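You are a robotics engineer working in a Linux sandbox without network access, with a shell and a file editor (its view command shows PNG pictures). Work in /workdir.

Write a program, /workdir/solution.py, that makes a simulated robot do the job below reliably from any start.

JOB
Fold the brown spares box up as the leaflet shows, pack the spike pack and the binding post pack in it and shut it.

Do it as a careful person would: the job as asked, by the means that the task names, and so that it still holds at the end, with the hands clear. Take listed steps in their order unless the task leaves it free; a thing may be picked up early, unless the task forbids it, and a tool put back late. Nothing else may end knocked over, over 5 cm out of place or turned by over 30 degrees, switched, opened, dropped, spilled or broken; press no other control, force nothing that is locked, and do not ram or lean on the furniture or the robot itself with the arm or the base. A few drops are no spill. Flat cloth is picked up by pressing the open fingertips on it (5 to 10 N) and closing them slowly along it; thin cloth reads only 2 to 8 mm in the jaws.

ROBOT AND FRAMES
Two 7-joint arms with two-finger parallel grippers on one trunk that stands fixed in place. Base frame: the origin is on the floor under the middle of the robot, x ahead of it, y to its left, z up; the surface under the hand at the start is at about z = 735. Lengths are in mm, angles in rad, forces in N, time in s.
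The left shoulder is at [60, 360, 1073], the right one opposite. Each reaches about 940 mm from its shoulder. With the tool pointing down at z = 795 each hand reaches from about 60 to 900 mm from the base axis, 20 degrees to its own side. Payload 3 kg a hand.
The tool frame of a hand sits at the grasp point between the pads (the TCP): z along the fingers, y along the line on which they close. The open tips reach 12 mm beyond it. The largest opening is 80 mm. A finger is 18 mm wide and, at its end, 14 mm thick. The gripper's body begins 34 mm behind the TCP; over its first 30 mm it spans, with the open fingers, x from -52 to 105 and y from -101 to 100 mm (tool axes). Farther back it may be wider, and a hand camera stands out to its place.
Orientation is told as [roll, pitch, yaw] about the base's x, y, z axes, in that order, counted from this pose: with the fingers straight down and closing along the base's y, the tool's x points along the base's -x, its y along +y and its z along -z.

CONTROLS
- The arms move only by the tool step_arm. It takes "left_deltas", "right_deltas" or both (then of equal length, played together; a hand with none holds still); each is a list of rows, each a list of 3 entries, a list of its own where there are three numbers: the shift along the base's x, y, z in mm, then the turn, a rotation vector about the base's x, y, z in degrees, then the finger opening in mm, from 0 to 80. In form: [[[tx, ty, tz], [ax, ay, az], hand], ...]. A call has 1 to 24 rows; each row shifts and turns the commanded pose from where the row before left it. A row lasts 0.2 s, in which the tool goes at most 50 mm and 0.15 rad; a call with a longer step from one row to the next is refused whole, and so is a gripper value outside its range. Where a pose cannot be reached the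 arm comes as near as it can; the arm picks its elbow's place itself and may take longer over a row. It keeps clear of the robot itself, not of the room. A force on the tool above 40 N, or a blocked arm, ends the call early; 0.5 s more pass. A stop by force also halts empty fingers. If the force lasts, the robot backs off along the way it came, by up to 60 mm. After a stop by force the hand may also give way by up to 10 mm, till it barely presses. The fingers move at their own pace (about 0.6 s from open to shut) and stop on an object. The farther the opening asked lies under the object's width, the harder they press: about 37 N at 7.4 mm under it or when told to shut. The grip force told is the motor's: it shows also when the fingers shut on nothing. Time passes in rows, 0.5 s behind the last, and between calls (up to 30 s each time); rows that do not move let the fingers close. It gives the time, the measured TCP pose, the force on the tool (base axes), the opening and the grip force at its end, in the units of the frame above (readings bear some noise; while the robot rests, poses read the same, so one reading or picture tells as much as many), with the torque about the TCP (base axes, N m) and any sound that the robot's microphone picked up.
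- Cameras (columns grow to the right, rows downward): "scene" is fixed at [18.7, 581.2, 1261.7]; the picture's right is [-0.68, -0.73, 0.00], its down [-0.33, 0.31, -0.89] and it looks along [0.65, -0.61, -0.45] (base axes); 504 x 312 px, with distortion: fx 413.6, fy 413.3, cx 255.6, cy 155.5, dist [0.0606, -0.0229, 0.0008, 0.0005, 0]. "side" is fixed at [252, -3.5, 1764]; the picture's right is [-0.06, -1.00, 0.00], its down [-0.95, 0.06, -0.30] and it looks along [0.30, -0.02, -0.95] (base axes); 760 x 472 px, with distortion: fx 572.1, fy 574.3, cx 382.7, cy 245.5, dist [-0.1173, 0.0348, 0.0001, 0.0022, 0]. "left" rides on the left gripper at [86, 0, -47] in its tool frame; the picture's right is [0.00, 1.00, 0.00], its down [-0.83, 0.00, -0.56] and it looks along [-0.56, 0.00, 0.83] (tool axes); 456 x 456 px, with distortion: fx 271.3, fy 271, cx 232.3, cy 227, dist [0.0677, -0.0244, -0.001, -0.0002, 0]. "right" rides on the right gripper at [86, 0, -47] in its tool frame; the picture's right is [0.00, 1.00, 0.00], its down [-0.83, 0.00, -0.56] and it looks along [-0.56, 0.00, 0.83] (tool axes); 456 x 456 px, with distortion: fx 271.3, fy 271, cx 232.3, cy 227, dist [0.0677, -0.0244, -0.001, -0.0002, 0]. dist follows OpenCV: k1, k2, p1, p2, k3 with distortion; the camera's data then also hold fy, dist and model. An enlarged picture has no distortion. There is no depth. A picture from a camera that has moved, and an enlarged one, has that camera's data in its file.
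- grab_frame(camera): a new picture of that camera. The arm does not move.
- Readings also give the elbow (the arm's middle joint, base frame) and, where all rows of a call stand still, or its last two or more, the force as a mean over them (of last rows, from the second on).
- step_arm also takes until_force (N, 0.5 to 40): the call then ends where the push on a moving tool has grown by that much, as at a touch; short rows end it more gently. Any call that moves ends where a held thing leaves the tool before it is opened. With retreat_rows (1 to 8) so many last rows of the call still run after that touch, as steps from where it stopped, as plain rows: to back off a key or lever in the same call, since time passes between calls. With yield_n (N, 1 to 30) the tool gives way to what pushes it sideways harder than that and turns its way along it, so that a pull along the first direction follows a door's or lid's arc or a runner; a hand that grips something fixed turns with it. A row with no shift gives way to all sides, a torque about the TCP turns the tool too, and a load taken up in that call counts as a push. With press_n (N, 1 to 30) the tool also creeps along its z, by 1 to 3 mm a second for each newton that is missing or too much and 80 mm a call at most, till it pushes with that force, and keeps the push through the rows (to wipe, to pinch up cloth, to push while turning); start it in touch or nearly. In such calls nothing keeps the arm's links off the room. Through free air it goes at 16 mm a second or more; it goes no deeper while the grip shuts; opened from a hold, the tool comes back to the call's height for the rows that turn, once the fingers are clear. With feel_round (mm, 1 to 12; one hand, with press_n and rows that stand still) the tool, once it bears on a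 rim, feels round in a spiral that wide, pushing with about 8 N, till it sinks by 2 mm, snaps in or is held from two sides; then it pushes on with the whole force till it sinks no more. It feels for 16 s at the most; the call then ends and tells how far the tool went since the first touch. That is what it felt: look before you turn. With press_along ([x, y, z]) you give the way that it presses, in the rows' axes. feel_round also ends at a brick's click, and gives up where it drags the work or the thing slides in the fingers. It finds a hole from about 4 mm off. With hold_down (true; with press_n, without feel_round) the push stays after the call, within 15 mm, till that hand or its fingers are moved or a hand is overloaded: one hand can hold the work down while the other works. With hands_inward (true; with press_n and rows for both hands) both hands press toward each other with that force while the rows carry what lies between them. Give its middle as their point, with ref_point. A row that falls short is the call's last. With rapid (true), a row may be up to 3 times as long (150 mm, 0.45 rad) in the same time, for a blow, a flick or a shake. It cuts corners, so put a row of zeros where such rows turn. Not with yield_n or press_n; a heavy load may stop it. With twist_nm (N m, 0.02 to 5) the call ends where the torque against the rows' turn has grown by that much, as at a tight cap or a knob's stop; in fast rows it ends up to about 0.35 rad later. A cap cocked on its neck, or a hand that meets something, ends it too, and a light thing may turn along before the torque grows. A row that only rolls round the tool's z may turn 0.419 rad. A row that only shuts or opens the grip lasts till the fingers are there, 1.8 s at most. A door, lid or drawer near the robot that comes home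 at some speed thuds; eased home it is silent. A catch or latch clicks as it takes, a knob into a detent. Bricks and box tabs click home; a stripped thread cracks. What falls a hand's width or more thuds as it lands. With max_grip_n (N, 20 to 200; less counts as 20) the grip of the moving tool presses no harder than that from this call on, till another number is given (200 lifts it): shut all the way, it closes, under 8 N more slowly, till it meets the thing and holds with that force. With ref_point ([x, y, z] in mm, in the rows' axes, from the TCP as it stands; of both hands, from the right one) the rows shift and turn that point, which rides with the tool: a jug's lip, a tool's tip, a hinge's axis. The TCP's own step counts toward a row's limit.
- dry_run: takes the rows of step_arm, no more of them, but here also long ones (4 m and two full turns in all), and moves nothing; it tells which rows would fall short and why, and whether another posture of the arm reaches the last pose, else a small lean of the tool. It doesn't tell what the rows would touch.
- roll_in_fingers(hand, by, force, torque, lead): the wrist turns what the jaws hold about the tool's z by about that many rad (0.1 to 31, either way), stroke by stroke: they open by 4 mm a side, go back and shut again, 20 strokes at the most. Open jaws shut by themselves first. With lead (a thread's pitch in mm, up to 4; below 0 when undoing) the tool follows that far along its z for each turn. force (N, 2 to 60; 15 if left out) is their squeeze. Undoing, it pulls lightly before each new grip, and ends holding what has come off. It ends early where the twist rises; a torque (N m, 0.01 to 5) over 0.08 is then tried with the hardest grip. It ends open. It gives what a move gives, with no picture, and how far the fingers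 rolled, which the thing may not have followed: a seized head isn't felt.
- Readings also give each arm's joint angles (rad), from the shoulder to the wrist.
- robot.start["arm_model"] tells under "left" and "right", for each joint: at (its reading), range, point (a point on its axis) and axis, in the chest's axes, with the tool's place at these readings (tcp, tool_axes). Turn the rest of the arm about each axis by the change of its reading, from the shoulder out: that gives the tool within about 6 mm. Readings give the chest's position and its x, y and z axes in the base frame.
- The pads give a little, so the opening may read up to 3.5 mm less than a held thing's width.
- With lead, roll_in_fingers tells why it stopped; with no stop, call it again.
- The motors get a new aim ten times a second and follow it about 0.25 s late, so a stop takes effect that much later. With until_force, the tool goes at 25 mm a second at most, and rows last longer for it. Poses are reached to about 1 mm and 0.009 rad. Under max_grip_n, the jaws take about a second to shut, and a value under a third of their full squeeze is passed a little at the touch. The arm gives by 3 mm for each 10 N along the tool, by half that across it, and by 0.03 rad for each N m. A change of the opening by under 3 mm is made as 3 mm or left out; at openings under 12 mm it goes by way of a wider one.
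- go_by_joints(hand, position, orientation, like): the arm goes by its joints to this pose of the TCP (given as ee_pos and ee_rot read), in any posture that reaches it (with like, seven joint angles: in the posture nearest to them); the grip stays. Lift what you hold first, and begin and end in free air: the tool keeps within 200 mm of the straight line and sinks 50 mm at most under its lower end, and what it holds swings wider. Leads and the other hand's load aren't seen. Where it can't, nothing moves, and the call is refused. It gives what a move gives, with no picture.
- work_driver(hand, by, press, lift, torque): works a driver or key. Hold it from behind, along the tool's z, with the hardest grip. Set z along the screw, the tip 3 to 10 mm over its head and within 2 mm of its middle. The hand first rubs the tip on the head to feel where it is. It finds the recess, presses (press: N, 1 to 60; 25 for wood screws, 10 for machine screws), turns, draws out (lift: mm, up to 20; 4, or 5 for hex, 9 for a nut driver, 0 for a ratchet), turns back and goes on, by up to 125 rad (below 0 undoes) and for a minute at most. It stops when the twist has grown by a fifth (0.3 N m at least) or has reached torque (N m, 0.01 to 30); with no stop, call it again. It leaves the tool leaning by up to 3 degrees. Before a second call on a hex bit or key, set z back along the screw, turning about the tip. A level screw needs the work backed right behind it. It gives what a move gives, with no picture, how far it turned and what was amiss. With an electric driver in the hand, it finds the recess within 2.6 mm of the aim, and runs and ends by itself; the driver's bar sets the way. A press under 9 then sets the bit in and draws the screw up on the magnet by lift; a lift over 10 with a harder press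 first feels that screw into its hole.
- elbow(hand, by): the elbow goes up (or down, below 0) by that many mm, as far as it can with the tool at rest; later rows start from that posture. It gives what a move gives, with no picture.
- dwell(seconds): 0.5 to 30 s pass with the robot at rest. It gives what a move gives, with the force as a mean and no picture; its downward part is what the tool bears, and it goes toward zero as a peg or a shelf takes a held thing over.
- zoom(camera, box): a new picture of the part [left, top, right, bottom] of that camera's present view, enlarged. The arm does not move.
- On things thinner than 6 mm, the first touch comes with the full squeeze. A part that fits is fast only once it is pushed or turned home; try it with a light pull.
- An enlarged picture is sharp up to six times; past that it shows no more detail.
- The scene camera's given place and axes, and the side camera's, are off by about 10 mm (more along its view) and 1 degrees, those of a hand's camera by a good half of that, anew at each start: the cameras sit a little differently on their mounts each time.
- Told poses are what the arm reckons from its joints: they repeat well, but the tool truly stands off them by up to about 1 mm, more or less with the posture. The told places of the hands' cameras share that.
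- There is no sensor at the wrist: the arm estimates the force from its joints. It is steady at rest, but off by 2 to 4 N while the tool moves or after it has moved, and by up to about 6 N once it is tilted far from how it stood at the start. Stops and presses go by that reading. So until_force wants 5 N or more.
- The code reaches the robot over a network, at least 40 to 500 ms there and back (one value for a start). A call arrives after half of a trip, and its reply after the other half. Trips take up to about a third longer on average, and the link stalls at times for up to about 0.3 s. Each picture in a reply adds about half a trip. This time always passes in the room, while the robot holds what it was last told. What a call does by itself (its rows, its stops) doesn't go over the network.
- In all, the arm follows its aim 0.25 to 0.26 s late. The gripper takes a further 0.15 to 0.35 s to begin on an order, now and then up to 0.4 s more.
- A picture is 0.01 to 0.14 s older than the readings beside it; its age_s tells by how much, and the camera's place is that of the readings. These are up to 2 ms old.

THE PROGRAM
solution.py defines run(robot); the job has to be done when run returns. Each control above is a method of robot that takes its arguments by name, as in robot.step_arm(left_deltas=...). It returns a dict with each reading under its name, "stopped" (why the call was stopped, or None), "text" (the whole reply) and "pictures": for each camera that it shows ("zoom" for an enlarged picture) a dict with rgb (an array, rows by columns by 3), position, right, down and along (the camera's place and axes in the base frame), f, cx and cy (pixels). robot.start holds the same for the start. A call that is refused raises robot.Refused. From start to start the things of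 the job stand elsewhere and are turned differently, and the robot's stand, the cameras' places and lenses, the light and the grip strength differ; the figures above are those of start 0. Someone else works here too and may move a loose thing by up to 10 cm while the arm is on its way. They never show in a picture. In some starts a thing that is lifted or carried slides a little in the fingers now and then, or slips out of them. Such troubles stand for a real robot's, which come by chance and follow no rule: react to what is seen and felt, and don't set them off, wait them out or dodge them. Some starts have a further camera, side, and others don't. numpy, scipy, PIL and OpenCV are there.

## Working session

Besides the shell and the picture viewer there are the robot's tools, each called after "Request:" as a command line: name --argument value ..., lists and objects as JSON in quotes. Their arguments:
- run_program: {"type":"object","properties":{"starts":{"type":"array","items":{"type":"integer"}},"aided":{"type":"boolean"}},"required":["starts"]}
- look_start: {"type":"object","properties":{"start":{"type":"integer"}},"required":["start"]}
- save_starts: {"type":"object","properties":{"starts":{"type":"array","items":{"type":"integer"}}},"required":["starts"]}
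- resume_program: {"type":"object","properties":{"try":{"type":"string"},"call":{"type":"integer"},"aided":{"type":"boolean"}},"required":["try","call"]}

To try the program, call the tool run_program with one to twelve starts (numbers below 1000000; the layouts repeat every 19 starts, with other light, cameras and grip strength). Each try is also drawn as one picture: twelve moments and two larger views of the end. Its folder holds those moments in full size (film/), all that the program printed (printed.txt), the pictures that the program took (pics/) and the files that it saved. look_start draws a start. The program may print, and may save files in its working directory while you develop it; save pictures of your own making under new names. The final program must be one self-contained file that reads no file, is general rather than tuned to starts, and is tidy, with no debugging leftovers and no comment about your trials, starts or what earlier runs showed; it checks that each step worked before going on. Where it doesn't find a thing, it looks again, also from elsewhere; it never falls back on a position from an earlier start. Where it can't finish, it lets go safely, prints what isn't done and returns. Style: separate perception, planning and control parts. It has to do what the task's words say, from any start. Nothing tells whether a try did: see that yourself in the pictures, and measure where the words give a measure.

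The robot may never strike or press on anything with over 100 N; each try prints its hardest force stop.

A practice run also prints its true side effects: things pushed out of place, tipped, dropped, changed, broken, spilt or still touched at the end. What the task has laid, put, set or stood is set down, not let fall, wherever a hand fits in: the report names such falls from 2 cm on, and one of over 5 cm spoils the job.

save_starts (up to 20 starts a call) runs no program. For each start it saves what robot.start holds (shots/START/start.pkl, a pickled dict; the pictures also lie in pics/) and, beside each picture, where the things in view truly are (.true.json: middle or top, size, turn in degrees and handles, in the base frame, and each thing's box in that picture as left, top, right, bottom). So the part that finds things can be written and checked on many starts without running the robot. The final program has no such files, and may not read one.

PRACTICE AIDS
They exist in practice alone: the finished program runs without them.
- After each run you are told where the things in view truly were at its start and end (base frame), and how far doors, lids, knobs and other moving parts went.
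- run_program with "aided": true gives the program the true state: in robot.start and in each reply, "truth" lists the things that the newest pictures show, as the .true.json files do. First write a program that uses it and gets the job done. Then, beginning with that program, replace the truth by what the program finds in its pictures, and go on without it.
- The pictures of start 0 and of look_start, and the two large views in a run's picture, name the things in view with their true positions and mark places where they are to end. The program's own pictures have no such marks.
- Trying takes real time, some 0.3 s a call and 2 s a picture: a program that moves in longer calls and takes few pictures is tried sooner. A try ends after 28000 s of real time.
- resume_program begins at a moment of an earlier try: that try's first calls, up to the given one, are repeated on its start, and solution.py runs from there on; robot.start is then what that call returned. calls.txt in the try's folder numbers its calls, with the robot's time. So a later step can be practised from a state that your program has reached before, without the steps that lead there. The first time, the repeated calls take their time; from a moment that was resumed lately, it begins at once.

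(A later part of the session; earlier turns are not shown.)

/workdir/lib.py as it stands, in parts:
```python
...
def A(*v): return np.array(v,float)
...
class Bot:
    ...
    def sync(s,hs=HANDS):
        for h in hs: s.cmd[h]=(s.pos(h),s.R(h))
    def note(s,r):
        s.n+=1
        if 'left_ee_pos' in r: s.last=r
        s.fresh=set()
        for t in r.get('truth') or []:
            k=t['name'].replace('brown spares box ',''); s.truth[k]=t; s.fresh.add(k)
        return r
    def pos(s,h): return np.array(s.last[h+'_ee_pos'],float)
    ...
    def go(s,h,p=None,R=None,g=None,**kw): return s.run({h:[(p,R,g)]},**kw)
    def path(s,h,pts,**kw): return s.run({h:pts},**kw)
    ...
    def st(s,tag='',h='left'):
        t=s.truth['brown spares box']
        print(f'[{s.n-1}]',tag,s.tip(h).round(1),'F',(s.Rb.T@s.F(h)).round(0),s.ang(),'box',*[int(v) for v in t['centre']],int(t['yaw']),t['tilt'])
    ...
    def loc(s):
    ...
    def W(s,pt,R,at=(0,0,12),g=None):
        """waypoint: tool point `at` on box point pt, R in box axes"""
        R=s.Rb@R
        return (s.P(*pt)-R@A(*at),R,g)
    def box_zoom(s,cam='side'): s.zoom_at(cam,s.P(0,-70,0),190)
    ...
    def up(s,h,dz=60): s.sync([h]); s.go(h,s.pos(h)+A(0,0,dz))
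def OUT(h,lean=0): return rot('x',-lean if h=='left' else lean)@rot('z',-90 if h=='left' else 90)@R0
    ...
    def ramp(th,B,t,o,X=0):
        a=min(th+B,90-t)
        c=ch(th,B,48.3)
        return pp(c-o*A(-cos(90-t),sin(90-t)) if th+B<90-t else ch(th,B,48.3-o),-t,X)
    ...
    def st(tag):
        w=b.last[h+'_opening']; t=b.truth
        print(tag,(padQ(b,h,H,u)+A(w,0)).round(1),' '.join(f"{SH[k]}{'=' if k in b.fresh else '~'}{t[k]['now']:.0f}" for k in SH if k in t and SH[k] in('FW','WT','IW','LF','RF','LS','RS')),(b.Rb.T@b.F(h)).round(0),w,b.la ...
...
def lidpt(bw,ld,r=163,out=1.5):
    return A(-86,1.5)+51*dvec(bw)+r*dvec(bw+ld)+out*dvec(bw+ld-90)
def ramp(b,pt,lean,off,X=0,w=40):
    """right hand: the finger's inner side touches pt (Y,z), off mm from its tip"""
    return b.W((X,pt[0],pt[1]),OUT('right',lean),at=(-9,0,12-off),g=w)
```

```bash
cd /workdir; cat lib.py; echo ------; cat e.py; cat mk.sh; tail -15 runs/055_start6/calls.txt
```

```text
import numpy as np, json, math
from scipy.spatial.transform import Rotation as Rot
R0=np.diag([-1.,1,-1])
def rot(axis,deg):
    a=np.array({'x':[1,0,0],'y':[0,1,0],'z':[0,0,1]}[axis] if isinstance(axis,str) else axis,float)
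    return Rot.from_rotvec(a/np.linalg.norm(a)*math.radians(deg)).as_matrix()
def A(*v): return np.array(v,float)
def sin(d): return math.sin(math.radians(d))
def cos(d): return math.cos(math.radians(d))
HANDS=('left','right')
KNOWN={'clock','chest position','chest axes'}|{h+'_'+k for h in HANDS for k in('ee_pos','ee_rot','force','torque','opening','grasp_force','joint angles','elbow','still pressing with','mean force')}
SH={'left side':'LS','right side':'RS','left front ear':'LF','right front ear':'RF','left back ear':'LB','right back ear':'RB','front wall':'FW','wall top':'WT','inner wall':'IW','back wall':'BW','lid':'LID','lid flap':'FL','left lid wing':'LW','right lid wing':'RW'}
class Bot:
    def __init__(s,robot):
        s.r=robot; s.last=robot.start; s.truth={}; s.cams={}; s.n=0; s.fresh=set()
        s.note(robot.start); s.cams.update(robot.start.get('pictures',{}))
        if 'left_ee_pos' not in robot.start: s.note(robot.dwell(seconds=.5))
        s.grip={h:min(80,round(s.last[h+'_opening'])) if s.last[h+'_grasp_force']<5 else 0 for h in HANDS}
        s.cmd={}; s.sync()
    def sync(s,hs=HANDS):
        for h in hs: s.cmd[h]=(s.pos(h),s.R(h))
    def note(s,r):
        s.n+=1
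        if 'left_ee_pos' in r: s.last=r
        s.fresh=set()
        for t in r.get('truth') or []:
            k=t['name'].replace('brown spares box ',''); s.truth[k]=t; s.fresh.add(k)
        return r
    def pos(s,h): return np.array(s.last[h+'_ee_pos'],float)
    def R(s,h): return Rot.from_euler('xyz',s.last[h+'_ee_rot']).as_matrix()@R0
    def F(s,h): return np.array(s.last[h+'_force'],float)
    def rows(s,paths,step=40,ang=8):
        out={h:[] for h in paths}
        cur={h:s.cmd[h] for h in paths}
        N=len(next(iter(paths.values())))
        for i in range(N):
            n=1;d={}
            for h in paths:
                p,R,g=paths[h][i]
                p=cur[h][0] if p is None else np.array(p,float); R=cur[h][1] if R is None else R
                if g is not None: s.grip[h]=g
                dp=p-cur[h][0]; dr=np.degrees(Rot.from_matrix(R@cur[h][1].T).as_rotvec())
                n=max(n,math.ceil(np.linalg.norm(dp)/step),math.ceil(np.linalg.norm(dr)/ang))
                d[h]=(dp,dr); cur[h]=(p,R)
            for h in paths:
                out[h]+=[[(d[h][0]/n).tolist(),(d[h][1]/n).tolist(),float(s.grip[h])]]*n
        return out,cur
    def run(s,paths,step=40,ang=8,**kw):
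        out,cur=s.rows(paths,step,ang)
        N=len(next(iter(out.values())))
        for k in range(0,N,24):
            r=s.note(s.r.step_arm(**{h+'_deltas':out[h][k:k+24] for h in out},**kw))
            for ln in s.extra(): 
                if 'as was asked' not in ln and 'stops so far' not in ln: print('  !',ln.replace('hand out of reach, approached as far as the arm can:','short')[:200])
            if r['stopped']:
                s.sync(); return r
        s.cmd.update(cur)
        if 'press_n' in kw or 'yield_n' in kw: s.sync(list(paths))
        return r
    def extra(s):
        return [ln for ln in s.last['text'].split('\n') if ln.split(':')[0] not in KNOWN and 'joints allow' not in ln]
    def go(s,h,p=None,R=None,g=None,**kw): return s.run({h:[(p,R,g)]},**kw)
    def path(s,h,pts,**kw): return s.run({h:pts},**kw)
    def hold(s,h,f=12): return s.path(h,[(None,None,None)]*6,press_n=f,hold_down=True)
    def zoom_at(s,cam,P,half):
        c=s.cams.get(cam) or s.grab(cam); d=np.array(P)-c['position']; z=d@c['along']
        u=c['cx']+c['f']*(d@c['right'])/z; v=c['cy']+c['f']*(d@c['down'])/z; k=c['f']*half/z
        H,W=c['rgb'].shape[:2]
        return s.note(s.r.zoom(camera=cam,box=[int(max(0,u-k*W/H)),int(max(0,v-k)),int(min(W,u+k*W/H)),int(min(H,v+k))]))
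    def grab(s,cam):
        r=s.note(s.r.grab_frame(camera=cam)); s.cams[cam]=r['pictures'][cam]; return s.cams[cam]
    def frame(s):
        t=s.truth['brown spares box']; s.o=A(t['centre'][0],t['centre'][1],735); s.Rb=rot('z',t['yaw']-180)
    def P(s,x,y,z): return s.o+s.Rb@A(x,y,z)
    def L(s,h): return s.Rb.T@(s.pos(h)-s.o)
    def ang(s): return ' '.join(f"{SH[k]}{'=' if k in s.fresh else '~'}{v['now']:.0f}" for k,v in s.truth.items() if k in SH and abs(v['now'])>1.5)
    def tip(s,h): return s.Rb.T@(s.pos(h)+s.R(h)@A(0,0,12)-s.o)
    def st(s,tag='',h='left'):
        t=s.truth['brown spares box']
        print(f'[{s.n-1}]',tag,s.tip(h).round(1),'F',(s.Rb.T@s.F(h)).round(0),s.ang(),'box',*[int(v) for v in t['centre']],int(t['yaw']),t['tilt'])
    def dry(s,paths):
        g=dict(s.grip); out,cur=s.rows(paths,1e9,1e9); s.grip=g
        return s.r.dry_run(**{h+'_deltas':out[h] for h in out})
    PIV={'left side':(91.5,0),'right side':(-91.5,0),'front wall':(0,86.7),'back wall':(0,-86),'lid':(0,-137),'lid flap':(0,-300),'wall top':(0,138),'inner wall':(0,145),'left lid wing':(87,-220),'right lid wing':(-87,-220)}
    def loc(s):
        T=s.truth; a=[(0,0.3)]; w=[T['brown spares box']['centre'][:2]]
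        for k,p in s.PIV.items():
            if k in s.fresh and T[k]['pivot'][2]<738.5: a.append(p); w.append(T[k]['pivot'][:2])
        a=np.array(a,float); w=np.array(w,float); da=a-a.mean(0); dw=w-w.mean(0)
        y0=T['brown spares box']['yaw']-180
        H=np.array([np.sum(da*dw),np.sum(da[:,0]*dw[:,1]-da[:,1]*dw[:,0])])+1e4*A(cos(y0),sin(y0))
        s.yaw=math.degrees(math.atan2(H[1],H[0])); s.Rb=rot('z',s.yaw)
        s.o=A(*(w.mean(0)-s.Rb[:2,:2]@a.mean(0)),735)
    def W(s,pt,R,at=(0,0,12),g=None):
        """waypoint: tool point `at` on box point pt, R in box axes"""
        R=s.Rb@R
        return (s.P(*pt)-R@A(*at),R,g)
    def box_zoom(s,cam='side'): s.zoom_at(cam,s.P(0,-70,0),190)
    def press(s,h,pt,R,g,f=18,above=70):
        low=(0,0,12)
        drop=max(-(R@A(x,y,0))[2] for x in(-8,8) for y in(-g/2-14,g/2+14))
        s.path(h,[s.W((pt[0],pt[1],above),R,g=g)]); s.path(h,[s.W((pt[0],pt[1],pt[2]+drop+8),R)],step=25)
        s.path(h,[s.W((pt[0],pt[1],pt[2]+drop-1),R)],step=4)
        s.path(h,[(None,None,None)]*6,press_n=f,hold_down=True,press_along=[0,0,-1])
    def up(s,h,dz=60): s.sync([h]); s.go(h,s.pos(h)+A(0,0,dz))
def OUT(h,lean=0): return rot('x',-lean if h=='left' else lean)@rot('z',-90 if h=='left' else 90)@R0
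def fold_path(L,top,pre=5,back=11):
    pts=[]
    for a in list(range(0,20,4))+list(range(20,71,10)):
        pts.append((-L*cos(a)+pre*(1-a/110)-1.5*sin(a),0.7+L*sin(a)))
    r=L-back
    for a in np.linspace(90,top,7):
        pts.append((-r*cos(a)-1.5*sin(a),1.5+r*sin(a)-1.5*cos(a)))
    return pts
def pinch_pose(b,H,u,R,Q,phi,w):
    """H hinge point (box xy), u inward unit (box xy), Q=(s,z) of the outer pad's tip edge, phi tilt, w opening"""
    u=A(*u,0); ax=np.cross(A(0,0,1),u); Rt=rot(ax,phi)@R
    e=u*cos(phi)-A(0,0,1)*sin(phi)
    mid=A(*H,0)+u*Q[0]+A(0,0,Q[1])+e*w/2
    return b.W(mid,Rt,g=w)
def corner(L,a): return A(-L*cos(a)-1.5*sin(a),1.5+L*sin(a)-1.5*cos(a))
def qstate(b,h,H,u,k,tag=''):
    t=b.truth; q=b.tip(h); u3=A(*u,0); e=b.Rb.T@b.R(h)[:,1]; e=e*np.sign(e@u3); w=b.last[h+'_opening']; q=q-w/2*e; F=b.Rb.T@b.F(h)
    print(tag,'Q %.1f %.1f'%((q-A(*H,0))@u3,q[2]),'phi %.1f'%-math.degrees(math.asin(e[2])),'F %.0f %.0f'%(F@u3,F[2]),'w',w,'g',b.last[h+'_grasp_force'],'ang',t[k]['now'],t[k]['pivot'])
SHO={'left':A(60,360,0),'right':A(60,-360,0)}
def load(b,h,wp,F):
    """command offset so that the tool pushes with F (base axes)"""
    r=(wp[0]-SHO[h])*A(1,1,0); r/=np.linalg.norm(r); z=A(0,0,1); t=np.cross(z,r)
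    C=.39*np.outer(r,r)+.5*np.outer(t,t)+.42*np.outer(z,z)+.126*(np.outer(r,z)+np.outer(z,r))
    return (wp[0]+C@F,wp[1],wp[2])
def padQ(b,h,H,u):
    u3=A(*u,0); e=b.Rb.T@b.R(h)[:,1]; e=e*np.sign(e@u3); q=b.tip(h)-b.last[h+'_opening']/2*e
    return A((q-A(*H,0))@u3,q[2])
def starter(b,h,H,u,R,k,L=51.3,d=11,N=26,a=9,under=7,angles=(10,18,26),verbose=False,shove=3):
    w=L+d; u3=b.Rb@A(*u,0); H=A(*H)+A(*u)*shove
    def pp(th,F,un):
        c=corner(L,th); z=c[1]; dz=z-3; ds=d+15-c[0]
        phi=math.degrees(math.atan2(dz,ds if z>3 else w)); wt=math.hypot(dz,ds)-15
        p,Rr,_=pinch_pose(b,H,u,R,(c[0],z+.9),phi,wt)
        return load(b,h,(p,Rr,wt-un),F)
    st=lambda tag: verbose and qstate(b,h,H,u,k,tag)
    q=lambda s,z: pinch_pose(b,H,u,R,(-L+s,z),-3.5,w)
    b.path(h,[q(-5-shove,60),q(-5-shove,8)],step=25)
    b.path(h,[q(-5-shove,.5),q(0,.5)],step=3)
    b.path(h,[pp(0,A(0,0,-N),0)],step=3); st('press')
    F=A(0,0,-N)+u3*a
    b.path(h,[pp(0,F,under)]+[(None,None,None)]*2); st('shut')
    for th in angles:
        b.path(h,[pp(th,F,under)],step=5,ang=3); st('th %d'%th)
    b.path(h,[pp(angles[-1]*.42,A(0,0,0),under)],step=4,ang=4)
    b.path(h,[(b.cmd[h][0]+A(0,0,2),None,w+14),(None,None,None),(None,None,None)]); st('free')
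def padfold(b,h,H,u,R,k,L=51.3,top=141,w=80,pre=3,off=7,dwell=8,rface=39,a0=18):
    pp=lambda Q,phi=0: pinch_pose(b,H,u,R,Q,phi,w)
    st=lambda tag: (qstate(b,h,H,u,k,tag),print('     ',b.ang()))
    b.path(h,[pp((-L-7,20),-3)],step=15)
    b.path(h,[pp((-L-7,2),-3),pp(corner(L-1,a0)-A(0,11),-3)],step=5); st('pre')
    for aa in((26,34),(44,54,64)):
        b.path(h,[pp(corner(L-pre,a)-A(0,off+2*(a<30)),-3) for a in aa],step=4); st(aa[-1])
    b.path(h,[pp(corner(r,a)) for a,r in((72,L-10),(82,rface),(92,rface))],step=5)
    arc=[pp(corner(rface,a)) for a in np.linspace(92,141,6)]
    b.path(h,arc[1:],step=5); st('141')
    for a in range(149,top+1,8):
        b.path(h,[pp(corner(rface,a))]+[(None,None,None)]*2,step=3); st(a)
    if dwell: b.note(b.r.dwell(seconds=dwell)); st('dwell')
    b.path(h,arc[::-1]+[pp(corner(rface,65)),pp(corner(rface,65)+A(0,45))],step=10); b.st('free',h)
def ear(b,h,sx,sy,k,z=17,dwell=8,shut=27):
    R=OUT(h)
    pp=lambda s,t,w,zz=z: b.W((sx*(91.5-s),sy*(84+t),zz),R,g=w)
    st=lambda tag: print(tag,b.ang(),(b.Rb.T@b.F(h)).round(0))
    b.path(h,[pp(-50+32,32,64,80),pp(-50+32,32,64)],step=25)
    b.path(h,[pp(-20+24,40,48),pp(18+24,40,48),pp(34+24,24,48),pp(38+24,6,48)],step=7); st('one')
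    b.path(h,[pp(34+24,66,48),pp(-6,66,48)],step=15); st('rest')
    b.path(h,[pp(-6,40,48),pp(-2,14,48),pp(9,-2,48),pp(10,-24,48)],step=7); st('two')
    b.path(h,[(None,None,shut)]); st('top')
    if dwell: b.note(b.r.dwell(seconds=dwell))
    b.path(h,[(None,None,48),(None,None,None),pp(10,-10,48),pp(10,22,48),pp(10,22,48,80)],step=12); st('free')
def chain(th,B,r,bw=None):
    """(s,z) of the inner wall's outer face at r; s inward from the FW hinge"""
    bw=B/2 if bw is None else bw
    d=lambda a: A(-cos(a),sin(a))
    return A(0,1.5)+51.3*d(th)+7*d(th+bw)+r*d(th+B)+1.5*d(th+B-90)
def fwst(b,h,tag,inner=False):
    w=b.last[h+'_opening']; t=b.truth
    print(tag,(padQ(b,h,(0,86.7),(0,-1))+A(w*inner,0)).round(1),' '.join(f"{SH[k]}{'=' if k in b.fresh else '~'}{t[k]['now']:.0f}" for k in SH if k in t and SH[k] in('FW','WT','IW','LF','RF','LS','RS')),(b.Rb.T@b.F(h)).round(0),w,b.last[h+'_grasp_force'],t['brown spares box']['centre'],t['brown spares box']['tilt'])
def front(b,h='left',R=R0,w=70):
    u=(0,-1);L=106.6
    def pp(Q,phi=0,X=0): return pinch_pose(b,(X,86.7),u,R,Q,phi,w)
    st=lambda tag: fwst(b,h,tag)
    ch=lambda th,B,r: chain(th,B,r,B*.5)
    def ramp(th,B,t,o,X=0):
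        a=min(th+B,90-t)
        c=ch(th,B,48.3)
        return pp(c-o*A(-cos(90-t),sin(90-t)) if th+B<90-t else ch(th,B,48.3-o),-t,X)
    starter(b,h,(0,141.5),u,R,'inner wall',L=51.8,d=14,shove=1,angles=(12,24,36),verbose=True); st('started'); b.loc()
    b.path(h,[pp((-114,20),-3)],step=25)
    b.path(h,[pp((-114,1.5),-3),pp((-L+2.5,1.5),-3)],step=5); st('pre')
    for aa in(((2,20,6,9),(7,28,15,9),(13,34,24,9)),((20,38,25,9),(30,42,25,9)),((40,44,20,10,8),(52,46,10,11,16),(62,48,0,12,24))):
        b.path(h,[ramp(*a) for a in aa],step=6); st(aa[-1])
    for pts in(((72,48,36),(85,48,36)),((90,55,36),(90,70,36),(90,85,36))):
        b.path(h,[pp(ch(*p),0,24) for p in pts],step=6); st(pts[-1])
    b.note(b.r.dwell(seconds=6))
    b.path(h,[pp(ch(*p),0,24) for p in((80,70,36),(60,55,36),(40,35,36))],step=12); st('rest')
def rollover(b,h='left',R=R0):
    H=(24,86.7);u=(0,-1);L=48.3
    def pi(Q,w,phi=0): return pinch_pose(b,H,u,R,(Q[0]-w*cos(phi),Q[1]+w*sin(phi)),phi,w)
    heel=A(15,0)
    def st(tag):
        w=b.last[h+'_opening']; t=b.truth
        print(tag,(padQ(b,h,H,u)+A(w,0)).round(1),' '.join(f"{SH[k]}{'=' if k in b.fresh else '~'}{t[k]['now']:.0f}" for k in SH if k in t and SH[k] in('FW','WT','IW','LF','RF','LS','RS')),(b.Rb.T@b.F(h)).round(0),w,b.last[h+'_grasp_force'],t['brown spares box']['centre'],t['brown spares box']['tilt'])
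    ch=lambda th,B,r: chain(th,B,r,min(B*.85,100))
    b.path(h,[pi((-75,125),50),pi((-75,72),50)],step=25)
    for pts in(((45,45,36),(55,52,36),(70,62,36)),((85,75,37),(90,85,37))):
        b.path(h,[pi(ch(*p)-heel,50) for p in pts],step=6); st(pts[-1])
    b.path(h,[pi(ch(90,98,23),50)],step=5); st(90)
    for B,r in((110,25),(125,28),(140,30),(155,32),(168,33),(180,33),(186,33)):
        Q=ch(90,B,r); b.path(h,[pi(Q,max(3,Q[0]+1.5))]+[(None,None,None)]*2,step=4); st(B)
def sidehold(b,h='right',sx=-1,Y=-42,z=28):
    R=OUT(h,15)
    b.path(h,[b.W((sx*95,Y,85),R,g=44),b.W((sx*95,Y,z+12),R)],step=25)
    b.path(h,[b.W((sx*91.5,Y,z),R)],step=8)
    b.path(h,[(None,None,16),(None,None,None),(None,None,None),(None,None,0),(None,None,None),(None,None,None),(None,None,None)]); b.st('grip',h)
    b.path(h,[b.W((sx*91.5,Y,z-5),R),(None,None,None),(None,None,None)],step=3); b.st('down',h)
def overfold(b,h,H,u,R,k,L,top,w=80,a0=14,pre=3.5,off=7,dwell=8):
    pp=lambda Q,phi=0: pinch_pose(b,H,u,R,Q,phi,w)
    st=lambda tag: qstate(b,h,H,u,k,tag)
    def Q(a):
        if a<=90: return corner(L-pre*cos(a)**.5,a)-A(0,off)
        return corner(L-off-5*min(1,(a-90)/60),a)
    b.path(h,[pp((-L-7,20),-3)],step=15); b.sync([h])
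    b.path(h,[pp((-L-7,2.5),-3),pp(Q(a0),-3)],step=4); st('pre')
    b.path(h,[pp(Q(a),-3) for a in(22,30,38)],step=4); st(38)
    b.path(h,[pp(Q(a),-3) for a in(48,58,68,79)]+[pp(Q(90))],step=4); st(90)
    b.path(h,[pp(Q(a)) for a in range(100,151,10)],step=5); st(150)
    b.path(h,[pp(Q(a)) for a in np.linspace(150,top,4)[1:]],step=3); st(top)
    if dwell: b.note(b.r.dwell(seconds=dwell))
    b.path(h,[pp(Q(a)) for a in range(165,89,-15)]+[pp((-14,L-7)),pp((-14,L+25))],step=8); st('free')
def dvec(a): return A(-cos(a),sin(a))
def lidpt(bw,ld,r=163,out=1.5):
    return A(-86,1.5)+51*dvec(bw)+r*dvec(bw+ld)+out*dvec(bw+ld-90)
def ramp(b,pt,lean,off,X=0,w=40):
    """right hand: the finger's inner side touches pt (Y,z), off mm from its tip"""
    return b.W((X,pt[0],pt[1]),OUT('right',lean),at=(-9,0,12-off),g=w)
------
def run(robot):
    b=Bot(robot); b.grip['right']=50; b.grip['left']=45; b.loc(); h='right'
    b.up('left',90); b.sync()
    b.path('left',[b.W((0,40,110),OUT('left')),b.W((0,83,100),R0,g=36),b.W((0,83,50),R0)],step=30); b.loc()
    b.path('left',[b.W((0,83,28),R0)],step=10); b.path('left',[(None,None,0)]); b.st('pinch')
    def tl(a,dz=0):
        T=rot('x',-a); return b.W(A(0,88,dz)+T@A(0,-5,28),T@R0)
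    b.path('left',[tl(8)],step=3,ang=2); b.st('tilt'); print(b.truth['lid flap']['pivot'],b.P(0,-297,54))
    b.path(h,[ramp(b,(-330,130),20,10),ramp(b,(-306,45),20,16)],step=25)
    b.path(h,[ramp(b,(-296,48),20,18)],step=4); b.st('touch',h)
    b.path('left',[tl(0),tl(0,-4)],step=2,ang=2); b.st('down')
    b.path(h,[ramp(b,lidpt(a,0,161),20,12) for a in(14,20,30,40)],step=10); b.st('40',h)
    b.path(h,[ramp(b,lidpt(a,0,161),l,12) for a,l in((50,18),(60,15),(70,10),(80,5),(90,0))],step=12); b.st('90',h)
    b.path(h,[ramp(b,lidpt(90,a,150),0,0) for a in(4,8)],step=12); b.note(robot.dwell(seconds=8)); b.st('98',h)
    b.path(h,[ramp(b,lidpt(a,0,163),l,12) for a,l in((90,0),(80,5),(70,10),(60,15),(50,18),(40,20))],step=15); b.st('rest',h)
    b.path('left',[(None,None,36)]); b.up('left',70); b.loc()
    R=OUT('left',25)
    b.path('left',[b.W((0,88,110),R,at=(9,0,12),g=40),b.W((0,88,62),R,at=(9,0,12))],step=25); b.sync(['left'])
    b.path('left',[b.W((0,88,50),R,at=(9,0,12))],step=3); b.st('hold')
cd /workdir; cat lib.py e.py > solution.py; python3 -m py_compile solution.py
215 468.0 s step_arm
216 469.2 s step_arm
217 470.6 s step_arm
218 473.2 s step_arm
219 474.3 s step_arm
220 476.1 s step_arm
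221 479.1 s step_arm
222 483.7 s step_arm
223 484.7 s step_arm
224 493.3 s dwell
225 497.2 s step_arm
226 498.8 s step_arm
227 499.8 s step_arm
228 503.2 s step_arm
229 504.4 s step_arm
```

```bash
cd /workdir; cat runs/054_start6/solution.py | sed -n '/^def run/,$p'; cat runs/054_start6/printed.txt | tail -30; echo; cat runs/055_start6/printed.txt | tail -30; ls runs/055_start6 runs/055_start6/film; ls shots/6/pics; cat mont.py
```

```text
def run(robot):
    b=Bot(robot); b.grip['right']=50; b.grip['left']=45; b.loc(); h='right'
    b.up('left',90); b.sync()
    R=OUT('left',30)
    b.path('left',[b.W((0,85,110),R,at=(9,0,12),g=40),b.W((0,85,62),R,at=(9,0,12))],step=25)
    b.path('left',[b.W((0,85,54),R,at=(9,0,12))],step=4)
    b.path('left',[(None,None,None)]*6,press_n=12,hold_down=True,press_along=[0,0,-1]); b.st('hold'); b.loc()
    R=OUT(h,0)
    b.path(h,[b.W((-83,-255,75),R,g=40),b.W((-83,-255,22),R)],step=25)
    b.path(h,[(None,None,0)]); b.st('pinch',h)
    def sw(a):
        T=rot('x',-a); return b.W(A(0,-86,1.5)+T@A(-83,-169,20.5),T@R)
    b.path(h,[sw(a) for a in range(5,36,5)],step=15); b.st('35',h)
    b.path(h,[sw(a) for a in range(30,14,-5)],step=15)
    b.path(h,[(None,None,40)]); b.go(h,b.cmd[h][0]+A(0,10,60)); b.st('rest',h)
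    b.path(h,[ramp(b,(-330,130),20,10),ramp(b,(-315,42),20,10)],step=25)
    b.path(h,[ramp(b,lidpt(a,0,161),20,10) for a in(13,20,30,40)],step=10); b.st('40',h)
    b.path(h,[ramp(b,lidpt(a,0,161),l,10) for a,l in((50,18),(60,15),(70,10),(80,5),(90,0))],step=12); b.st('90',h)
    b.path(h,[ramp(b,lidpt(90,a,150),0,0) for a in range(10,51,10)],step=12); b.st('140',h)
    b.sync(['left']); b.go('left',b.pos('left')+A(0,40,25)); b.go('left',b.cmd['left'][0]+A(0,80,40)); b.st('left off',h)
    for grp in((58,66),(72,78),(82,86),(89,),(91,),(93,)):
        b.path(h,[ramp(b,lidpt(90,a,150),0,0) for a in grp],step=6); b.st(grp[-1],h)
    b.up(h,100); b.st('free',h); b.note(robot.dwell(seconds=3)); b.st('end',h); b.box_zoom('scene')
[4] hold [-0.2 76.5 58.4] F [-2. -1. 12.] LW=102 RB~86 LB=86 FL=103 RW=100 RS=89 LS=90 IW=90 WT=90 FW=90 RF=90 box 602 -92 736 -179 0
  ! stopped in row 1 (left hand): the force on the tool passed its limit at 40 N (the readings are from after the stop); the commanded pose is now the measured one
[6] pinch [ -83.4 -254.8   21.8] F [-2. -1.  3.] LW=102 RB=86 LB~86 FL=103 RW=90 RS=89 LS=90 IW=90 WT=90 FW=89 RF=90 box 604 -91 736 -179 0
[7] 35 [ -82.8 -212.8  115.3] F [ 1. -3.  3.] BW=12 LW=102 RB=86 LB~86 LID=17 FL=103 RW=90 RS=89 LS=90 IW=90 WT=90 FW=89 RF=90 box 607 -84 744 -180 5
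[10] rest [ -83.2 -234.4  125.2] F [-0. -2.  2.] LW~102 RB=86 LB=86 FL=103 RW=90 RS=89 LS=90 IW=90 WT=90 FW=89 RF=90 box 605 -88 737 -179 0
[12] 40 [  -0.4 -255.1  124.3] F [-2. -0. -1.] LW=102 RB=86 LB=86 FL=103 RW=90 RS=89 LS=90 IW=90 WT=90 FW=89 RF=90 box 605 -87 737 -179 0
[13] 90 [  0.  -97.4 204.6] F [-1. -1.  1.] LW=102 RB=86 LB=86 FL~103 RW=90 RS=89 LS=90 IW=90 WT=90 FW=89 RF=90 box 605 -87 737 -179 0
[14] 140 [  0.2  18.  150.7] F [-1. -1.  2.] LW=102 RB=86 LB=86 FL~103 RW=90 RS=89 LS=90 IW=90 WT=90 FW=89 RF=90 box 605 -87 737 -179 0
[16] left off [  0.5  17.5 150.6] F [-0. -2.  2.] LW=102 RB=86 LB=86 FL~103 RW=90 RS=89 LS=90 IW=90 WT=90 FW=89 RF=90 box 605 -87 737 -179 0
[17] 66 [  0.5  39.9 115.1] F [-1. -1.  2.] LW=102 RB=86 LB=86 FL~103 RW=90 RS=89 LS=90 IW=90 WT=90 FW=89 RF=90 box 605 -87 737 -179 0
[18] 78 [ 0.9 49.5 86. ] F [-0. -2.  1.] LW=102 RB=86 LB=86 FL~103 RW=90 RS=89 LS=90 IW=90 WT=90 FW=89 RF=90 box 605 -87 737 -179 0
[19] 86 [ 0.6 53.7 65.4] F [-1. -1.  1.] LW=102 RB=86 LB=86 FL~103 RW=90 RS=89 LS=90 IW=90 WT=90 FW=89 RF=90 box 605 -87 737 -179 0
[20] 89 [ 1.  53.3 57.7] F [-0. -0.  0.] LW=102 RB=86 LB=86 FL~103 RW=90 RS=89 LS=90 IW=90 WT=90 FW=89 RF=90 box 605 -87 737 -179 0
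[21] 91 [ 0.7 53.6 51.9] F [-1. -0.  2.] LW=102 RB=86 LB=86 FL~103 RW=90 RS=89 LS=90 IW=90 WT=90 FW=89 RF=90 box 605 -87 737 -179 0
[22] 93 [ 1.  53.5 47.3] F [-1. -1.  1.] LW=102 RB=86 LB=86 FL~103 RW=90 RS=89 LS=90 IW=90 WT=90 FW=89 RF=90 box 605 -87 737 -179 0
[23] free [  0.2  53.  146.7] F [-1. -1.  1.] LW=102 RB=86 LB=86 FL~103 RW=90 RS=89 LS=90 IW=90 WT=90 FW=89 RF=90 box 605 -87 737 -179 0
[24] end [  0.4  53.3 146.6] F [-1. -0.  2.] LW=102 RB=86 LB=86 FL~103 RW=90 RS=89 LS=90 IW=90 WT=90 FW=89 RF=90 box 605 -87 737 -179 0

[4] pinch [ 0.8 82.5 29. ] F [ 0. -1.  1.] LW=102 RB=86 LB=85 FL=103 RW=100 RS=89 LS=90 IW=91 WT=90 FW=90 box 602 -93 737 -179 0
[5] tilt [ 1.3 86.5 29.5] F [ 1. -1.  1.] BW=-2 LW=102 RB=86 LB=85 FL=103 RW=100 RS=89 LS=90 IW=91 WT=90 FW=90 box 603 -91 748 -179 8
[609.0, -390.0, 778.0] [ 606.0639542  -388.64644334  789.        ]
[7] touch [ 2.000e-01 -3.006e+02  2.850e+01] F [-3. -6.  1.] LW=102 RB=86 LB=85 FL=103 RW=100 RS=89 LS=90 IW=91 WT=89 FW=90 box 603 -88 746 -179 7
[8] down [ 2.  85.  29.2] F [-2.  7.  8.] BW=6 LW=102 RB=86 LB=85 LID=6 FL=103 RW=100 RS=89 LS=90 IW=92 WT=89 FW=90 box 603 -90 736 -179 0
[9] 40 [  -1.  -254.1  122.9] F [-3. -3. -0.] BW=20 LW=102 RB=86 LB=85 LID=26 FL=103 RW=100 RS=89 LS=90 IW=92 WT=89 FW=90 box 603 -91 737 -179 0
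[10] 90 [-1.000e-01 -9.700e+01  2.024e+02] F [-1. -2.  1.] BW=67 LW=102 RB=88 LB=88 LID=31 FL=103 RW=100 RS=89 LS=90 IW=92 WT=89 FW=90 box 603 -93 737 -179 0
[12] 98 [ -0.8 -75.9 201.6] F [-1. -1.  0.] BW=75 LW=102 RB=88 LB=89 LID=28 FL=103 RW=100 RS=89 LS=90 IW=92 WT=89 FW=90 box 603 -93 736 -179 0
[13] rest [   0.3 -254.8  124.2] F [-2.  1. -0.] BW=34 LW=102 RB=86 LB=86 LID=13 FL=103 RW=100 RS=89 LS=90 IW=92 WT=89 FW=90 box 603 -93 736 -179 0
[17] hold [ 0.6 79.9 56.9] F [-0. -0.  7.] BW=34 LW=102 RB=86 LB=86 LID=13 FL=103 RW=100 RS=89 LS=90 IW=91 WT=88 FW=89 box 604 -93 736 -179 0
runs/055_start6:
calls.txt
film
film.png
printed.txt
solution.py

runs/055_start6/film:
00_457s.png
01_457s.png
02_457s.png
03_484s.png
04_484s.png
05_484s.png
06_484s.png
07_484s.png
08_484s.png
09_504s.png
10_504s.png
11_504s.png
000_left.json
000_left.png
000_left.true.json
000_right.json
000_right.png
000_right.true.json
000_scene.json
000_scene.png
000_scene.true.json
000_side.json
000_side.png
000_side.true.json
import sys
from PIL import Image, ImageDraw
def mont(files,out,cols=2,scale=1.0,label=True):
    ims=[Image.open(f).convert('RGB') for f in files]
    ims=[im.resize((int(im.width*scale),int(im.height*scale)),Image.LANCZOS) for im in ims]
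    w=max(i.width for i in ims);h=max(i.height for i in ims)
    rows=(len(ims)+cols-1)//cols
    W=Image.new('RGB',(w*cols,h*rows))
    for i,im in enumerate(ims):
        if label: ImageDraw.Draw(im).text((3,3),files[i].split('/')[-1],fill=(255,255,0))
        W.paste(im,((i%cols)*w,(i//cols)*h))
    W.save(out)
if __name__=='__main__':
    mont(sys.argv[3:],'/workdir/v/m.png',int(sys.argv[1]),float(sys.argv[2]))
```

View /workdir/start0/pics/000_side.png

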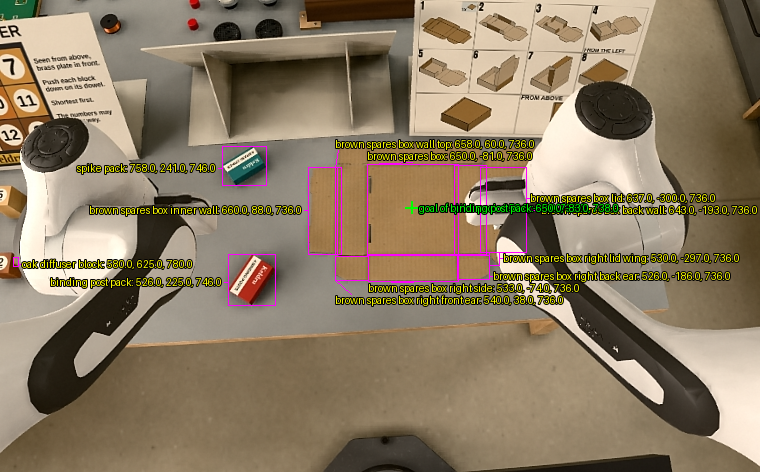

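```bash
cd /workdir; cat > e.py <<'E'
def run(robot):
    b=Bot(robot); b.grip['right']=40; b.grip['left']=40; b.loc(); h='right'
    b.cmd['left']=b.W((0,88,50),OUT('left',25),at=(9,0,12))[:2]
    b.path(h,[ramp(b,lidpt(a,0,162),l,12) for a,l in((50,18),(60,15),(70,10),(80,5),(90,0))],step=12); b.st('90',h)
    b.path(h,[ramp(b,lidpt(90,a,150),0,0) for a in range(10,31,10)],step=12); b.st('120',h)
    b.path(h,[ramp(b,lidpt(90,a,150),0,0) for a in range(40,51,10)],step=12); b.st('140',h); b.box_zoom('scene')
    b.sync(['left']); b.go('left',b.pos('left')+A(0,40,25)); b.go('left',b.cmd['left'][0]+A(0,80,40)); b.st('left off',h)
    for grp in((58,66),(72,),(78,),(82,),(86,),(89,),(91,),(93,)):
        b.path(h,[ramp(b,lidpt(90,a,150),0,0) for a in grp],step=6); b.st(grp[-1],h)
        if grp[-1] in(72,86): b.box_zoom('scene')
    b.up(h,100); b.st('free',h); b.note(robot.dwell(seconds=3)); b.st('end',h); b.box_zoom('scene')
E
sh mk.sh
```

```text
(no output)
```

Request:
resume_program --try "runs/055_start6" --call 229 --aided true

```text
start 6: the program ran to its end; ended at 530 s after 20 calls; force stops 0; side effects: spares box lid is still touched; picture: runs/056_start6/film.png
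truly, at the start (base frame, mm): brown spares box middle [590.0, -136.0, 736.0], turned 179.0 degrees; spike pack middle [610.0, 122.0, 746.0], turned -73.0 degrees; brown spares box inside top [590.0, -137.0, 738.0], turned 179.0 degrees; binding post pack middle [762.0, 206.0, 746.0], turned 168.0 degrees; oak diffuser block middle [630.0, 445.0, 760.0], turned -85.0 degrees; brown spares box right back ear middle [471.0, -246.0, 736.0], turned to 0.0 degrees (shut 90.0, open 0.0); brown spares box back wall middle [588.0, -248.0, 736.0], turned to -0.0 degrees (shut 90.0, open 0.0); brown spares box right side middle [472.0, -134.0, 736.0], turned to -0.0 degrees (shut 90.0, open 0.0); brown spares box right lid wing middle [479.0, -357.0, 736.0], turned to 0.0 degrees (shut 90.0, open 0.0); cherry diffuser block middle [755.0, 445.0, 775.0], turned -86.0 degrees; oak diffuser block middle [630.0, 525.0, 780.0], turned -90.0 degrees; brown spares box lid middle [586.0, -355.0, 736.0], turned to 0.0 degrees (shut 90.0, open 0.0); brown spares box inner wall middle [592.0, 34.0, 736.0], turned to -0.0 degrees (shut 90.0, open 0.0); brown spares box wall top middle [592.0, 5.0, 736.0], turned to -0.0 degrees (shut 90.0, open 0.0); brown spares box right front ear middle [474.0, -21.0, 736.0], turned to -0.0 degrees (shut 90.0, open 0.0); brown spares box left back ear middle [705.0, -249.0, 736.0], turned to 0.0 degrees (shut 90.0, open 0.0)
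truly, at the end (base frame, mm): brown spares box middle [603.0, -82.0, 736.0], turned -180.0 degrees; spike pack middle [610.0, 122.0, 746.0], turned -73.0 degrees; brown spares box inside top [603.0, -84.0, 738.0], turned -180.0 degrees; binding post pack middle [762.0, 206.0, 746.0], turned 168.0 degrees; brown spares box lid flap middle [603.0, -33.0, 860.0], turned to 102.7 degrees (shut 90.0, open 0.0); brown spares box lid middle [603.0, -108.0, 833.0], turned to 62.6 degrees (shut 90.0, open 0.0); brown spares box wall top middle [603.0, 1.0, 788.0], turned to 88.0 degrees (shut 90.0, open 0.0); brown spares box right lid wing middle [520.0, -95.0, 819.0], turned to 100.3 degrees (shut 90.0, open 0.0); brown spares box left lid wing middle [686.0, -94.0, 819.0], turned to 101.5 degrees (shut 90.0, open 0.0); brown spares box inner wall middle [603.0, -3.0, 763.0], turned to 91.2 degrees (shut 90.0, open 0.0); brown spares box front wall middle [603.0, 4.0, 762.0], turned to 89.4 degrees (shut 90.0, open 0.0); brown spares box right side middle [511.0, -83.0, 762.0], turned to 89.5 degrees (shut 90.0, open 0.0); brown spares box left side middle [695.0, -82.0, 762.0], turned to 89.9 degrees (shut 90.0, open 0.0); brown spares box back wall middle [603.0, -172.0, 762.0], turned to 82.8 degrees (shut 90.0, open 0.0); brown spares box right back ear middle [540.0, -166.0, 762.0], turned to 89.1 degrees (shut 90.0, open 0.0); brown spares box left back ear middle [666.0, -166.0, 762.0], turned to 89.2 degrees (shut 90.0, open 0.0)
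truly, parts that move: brown spares box right back ear turns from 90 (shut) to 0 (open) degrees: 0 at the start, 0 to 90 on the way, 89.1 at the end; brown spares box back wall turns from 90 (shut) to 0 (open) degrees: -0 at the start, -2.1 to 90.5 on the way, 82.8 at the end; brown spares box right side turns from 90 (shut) to 0 (open) degrees: -0 at the start, -0 to 89.5 on the way, 89.5 at the end; brown spares box right lid wing turns from 90 (shut) to 0 (open) degrees: 0 at the start, 0 to 100.4 on the way, 100.3 at the end; brown spares box lid turns from 90 (shut) to 0 (open) degrees: 0 at the start, -1 to 92.4 on the way, 62.6 at the end; brown spares box inner wall turns from 90 (shut) to 0 (open) degrees: -0 at the start, -0 to 91.6 on the way, 91.2 at the end; brown spares box wall top turns from 90 (shut) to 0 (open) degrees: -0 at the start, -0 to 89.5 on the way, 88 at the end; brown spares box right front ear turns from 90 (shut) to 0 (open) degrees: -0 at the start, -0 to -0 on the way, -0 at the end
[1] 90 [-1.00e-01 -9.76e+01  2.03e+02] F [-0. -1.  0.] WT=88 IW=91 FW=90 FL=103 LID=23 RW=100 LW=102 LS=90 RS=89 LB=89 RB=88 BW=72 box 604 -93 737 -179 0
[2] 120 [ -0.2 -22.7 183.1] F [-1. -1.  2.] WT=88 IW=91 FW=90 FL=103 LID=29 RW=100 LW=102 LS=90 RS=89 LB=90 RB=90 BW=90 box 604 -93 737 -179 0
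[3] 140 [1.000e-01 1.800e+01 1.496e+02] F [-1. -2.  0.] WT=88 IW=91 FW=90 FL=103 LID=49 RW=100 LW=102 LS=90 RS=89 LB=90 RB=90 BW=90 box 604 -93 737 -179 0
[7] left off [  0.3  18.1 149.9] F [-1. -2.  1.] WT=88 IW=91 FW=89 FL=103 LID=48 RW=100 LW=102 LS=90 RS=89 LB=90 RB=90 BW=90 box 603 -89 736 -179 0
[8] 66 [  0.2  40.1 114.8] F [-2. -0.  0.] WT=88 IW=91 FW=89 FL=103 LID=64 RW=100 LW=102 LS=90 RS=89 LB=90 RB=90 BW=90 box 604 -88 737 -179 0
[9] 72 [  0.7  46.  100.4] F [-1. -1.  1.] WT=88 IW=91 FW=89 FL=103 LID=71 RW=100 LW=102 LS=90 RS=89 LB=90 RB=90 BW=90 box 604 -87 736 -179 0
[11] 78 [ 0.6 50.6 85.3] F [-0.  0.  1.] WT=88 IW=91 FW=89 FL=103 LID=77 RW=100 LW=102 LS=90 RS=89 LB=90 RB=90 BW=90 box 604 -87 736 -179 0
[12] 82 [ 0.5 52.3 75.2] F [-2.  0.  2.] WT=88 IW=91 FW=89 FL=103 LID=81 RW=100 LW=102 LS=90 RS=89 LB=90 RB=90 BW=90 box 603 -86 736 -179 0
[13] 86 [-0.1 53.6 64.9] F [-1. -1.  2.] WT=88 IW=91 FW=89 FL=103 LID=85 RW=100 LW=102 LS=90 RS=89 LB=90 RB=90 BW=90 box 603 -87 736 -179 0
[15] 89 [ 0.3 53.3 56.8] F [-1. -1.  2.] WT=88 IW=91 FW=89 FL=103 LID=88 RW=100 LW=102 LS=90 RS=89 LB=90 RB=90 BW=90 box 603 -87 736 -179 0
[16] 91 [ 0.2 53.6 52.3] F [-1. -1.  3.] WT=88 IW=91 FW=89 FL=103 LID=91 RW=100 LW=102 LS=90 RS=89 LB=90 RB=90 BW=90 box 603 -87 736 -179 0
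[17] 93 [ 0.3 53.4 48. ] F [-3. -3.  6.] WT=88 IW=91 FW=89 FL=104 LID=92 RW=100 LW=102 LS=90 RS=90 LB=90 RB=90 BW=90 box 603 -87 736 -179 0
[18] free [ -0.4  54.  146.3] F [-1.  0.  1.] WT=88 IW=91 FW=89 FL=103 LID=62 RW=100 LW=102 LS=90 RS=90 LB=89 RB=89 BW=83 box 603 -82 737 -180 0
[19] end [  0.3  54.  146.1] F [-1. -0.  0.] WT=88 IW=91 FW=89 FL=103 LID=63 RW=100 LW=102 LS=90 RS=90 LB=89 RB=89 BW=83 box 603 -82 736 -180 0
```

```bash
cd /workdir; ls runs/056_start6/pics; tail -22 runs/056_start6/calls.txt; python3 mont.py 2 1 $(ls runs/056_start6/pics/*zoom*.png | tail -4)
```

```text
286_scene.json
286_scene.png
287_zoom.json
287_zoom.png
292_zoom.json
292_zoom.png
296_zoom.json
296_zoom.png
302_zoom.json
302_zoom.png
228 503.2 s step_arm
229 504.4 s step_arm
230 508.8 s step_arm
231 511.3 s step_arm
232 513.1 s step_arm
233 513.2 s grab_frame
234 513.3 s zoom
235 514.5 s step_arm
236 515.6 s step_arm
237 517.9 s step_arm
238 519.0 s step_arm
239 519.1 s zoom
240 520.3 s step_arm
241 521.4 s step_arm
242 522.4 s step_arm
243 522.5 s zoom
244 523.6 s step_arm
245 524.4 s step_arm
246 525.2 s step_arm
247 526.5 s step_arm
248 530.0 s dwell
249 530.1 s zoom
```

View /workdir/v/m.png

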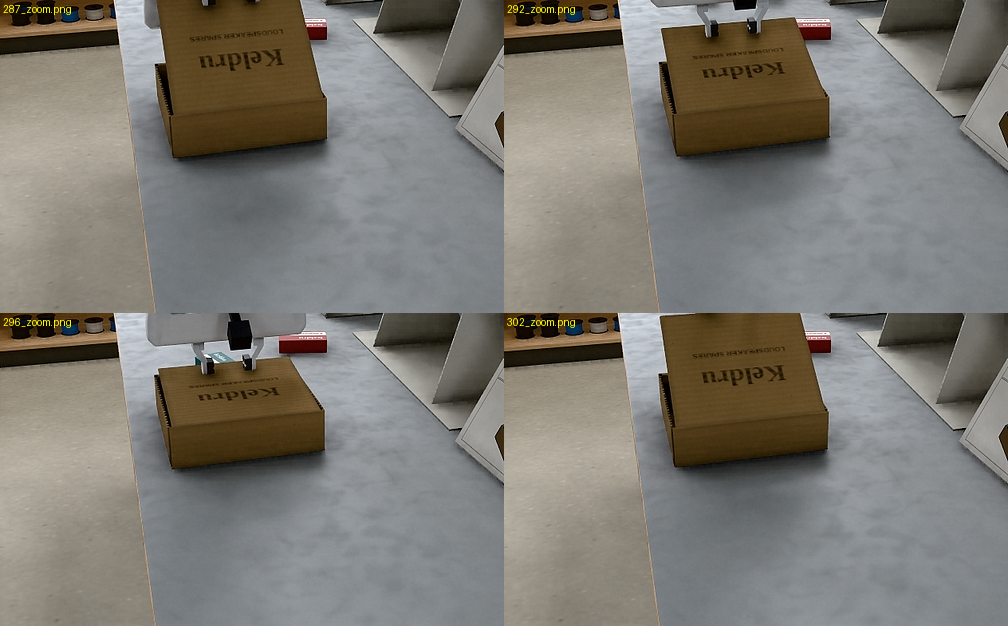

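```bash
cd /workdir
cat > e.py <<'E'
def run(robot):
    b=Bot(robot); b.grip['right']=40; b.grip['left']=40; b.loc(); h='right'
    b.cmd[h]=ramp(b,lidpt(90,93,150),0,0)[:2]
    for dz in(3,3,3):
        b.go(h,b.cmd[h][0]-A(0,0,dz),step=2); b.path(h,[(None,None,None)]*2); b.st('press',h)
    b.note(robot.dwell(seconds=30)); b.st('30',h)
    b.sync()
    b.path(h,[ramp(b,lidpt(90,a,150),0,0) for a in (88,80,70,60,50,40,30)],step=10); b.st('30',h)
    b.path(h,[ramp(b,lidpt(a,20,150),10,0) for a in (90,80,70,60)],step=10); b.st('free',h)
    b.up(h,60); b.st('free',h)
E
sh mk.sh
```

```text
(no output)
```

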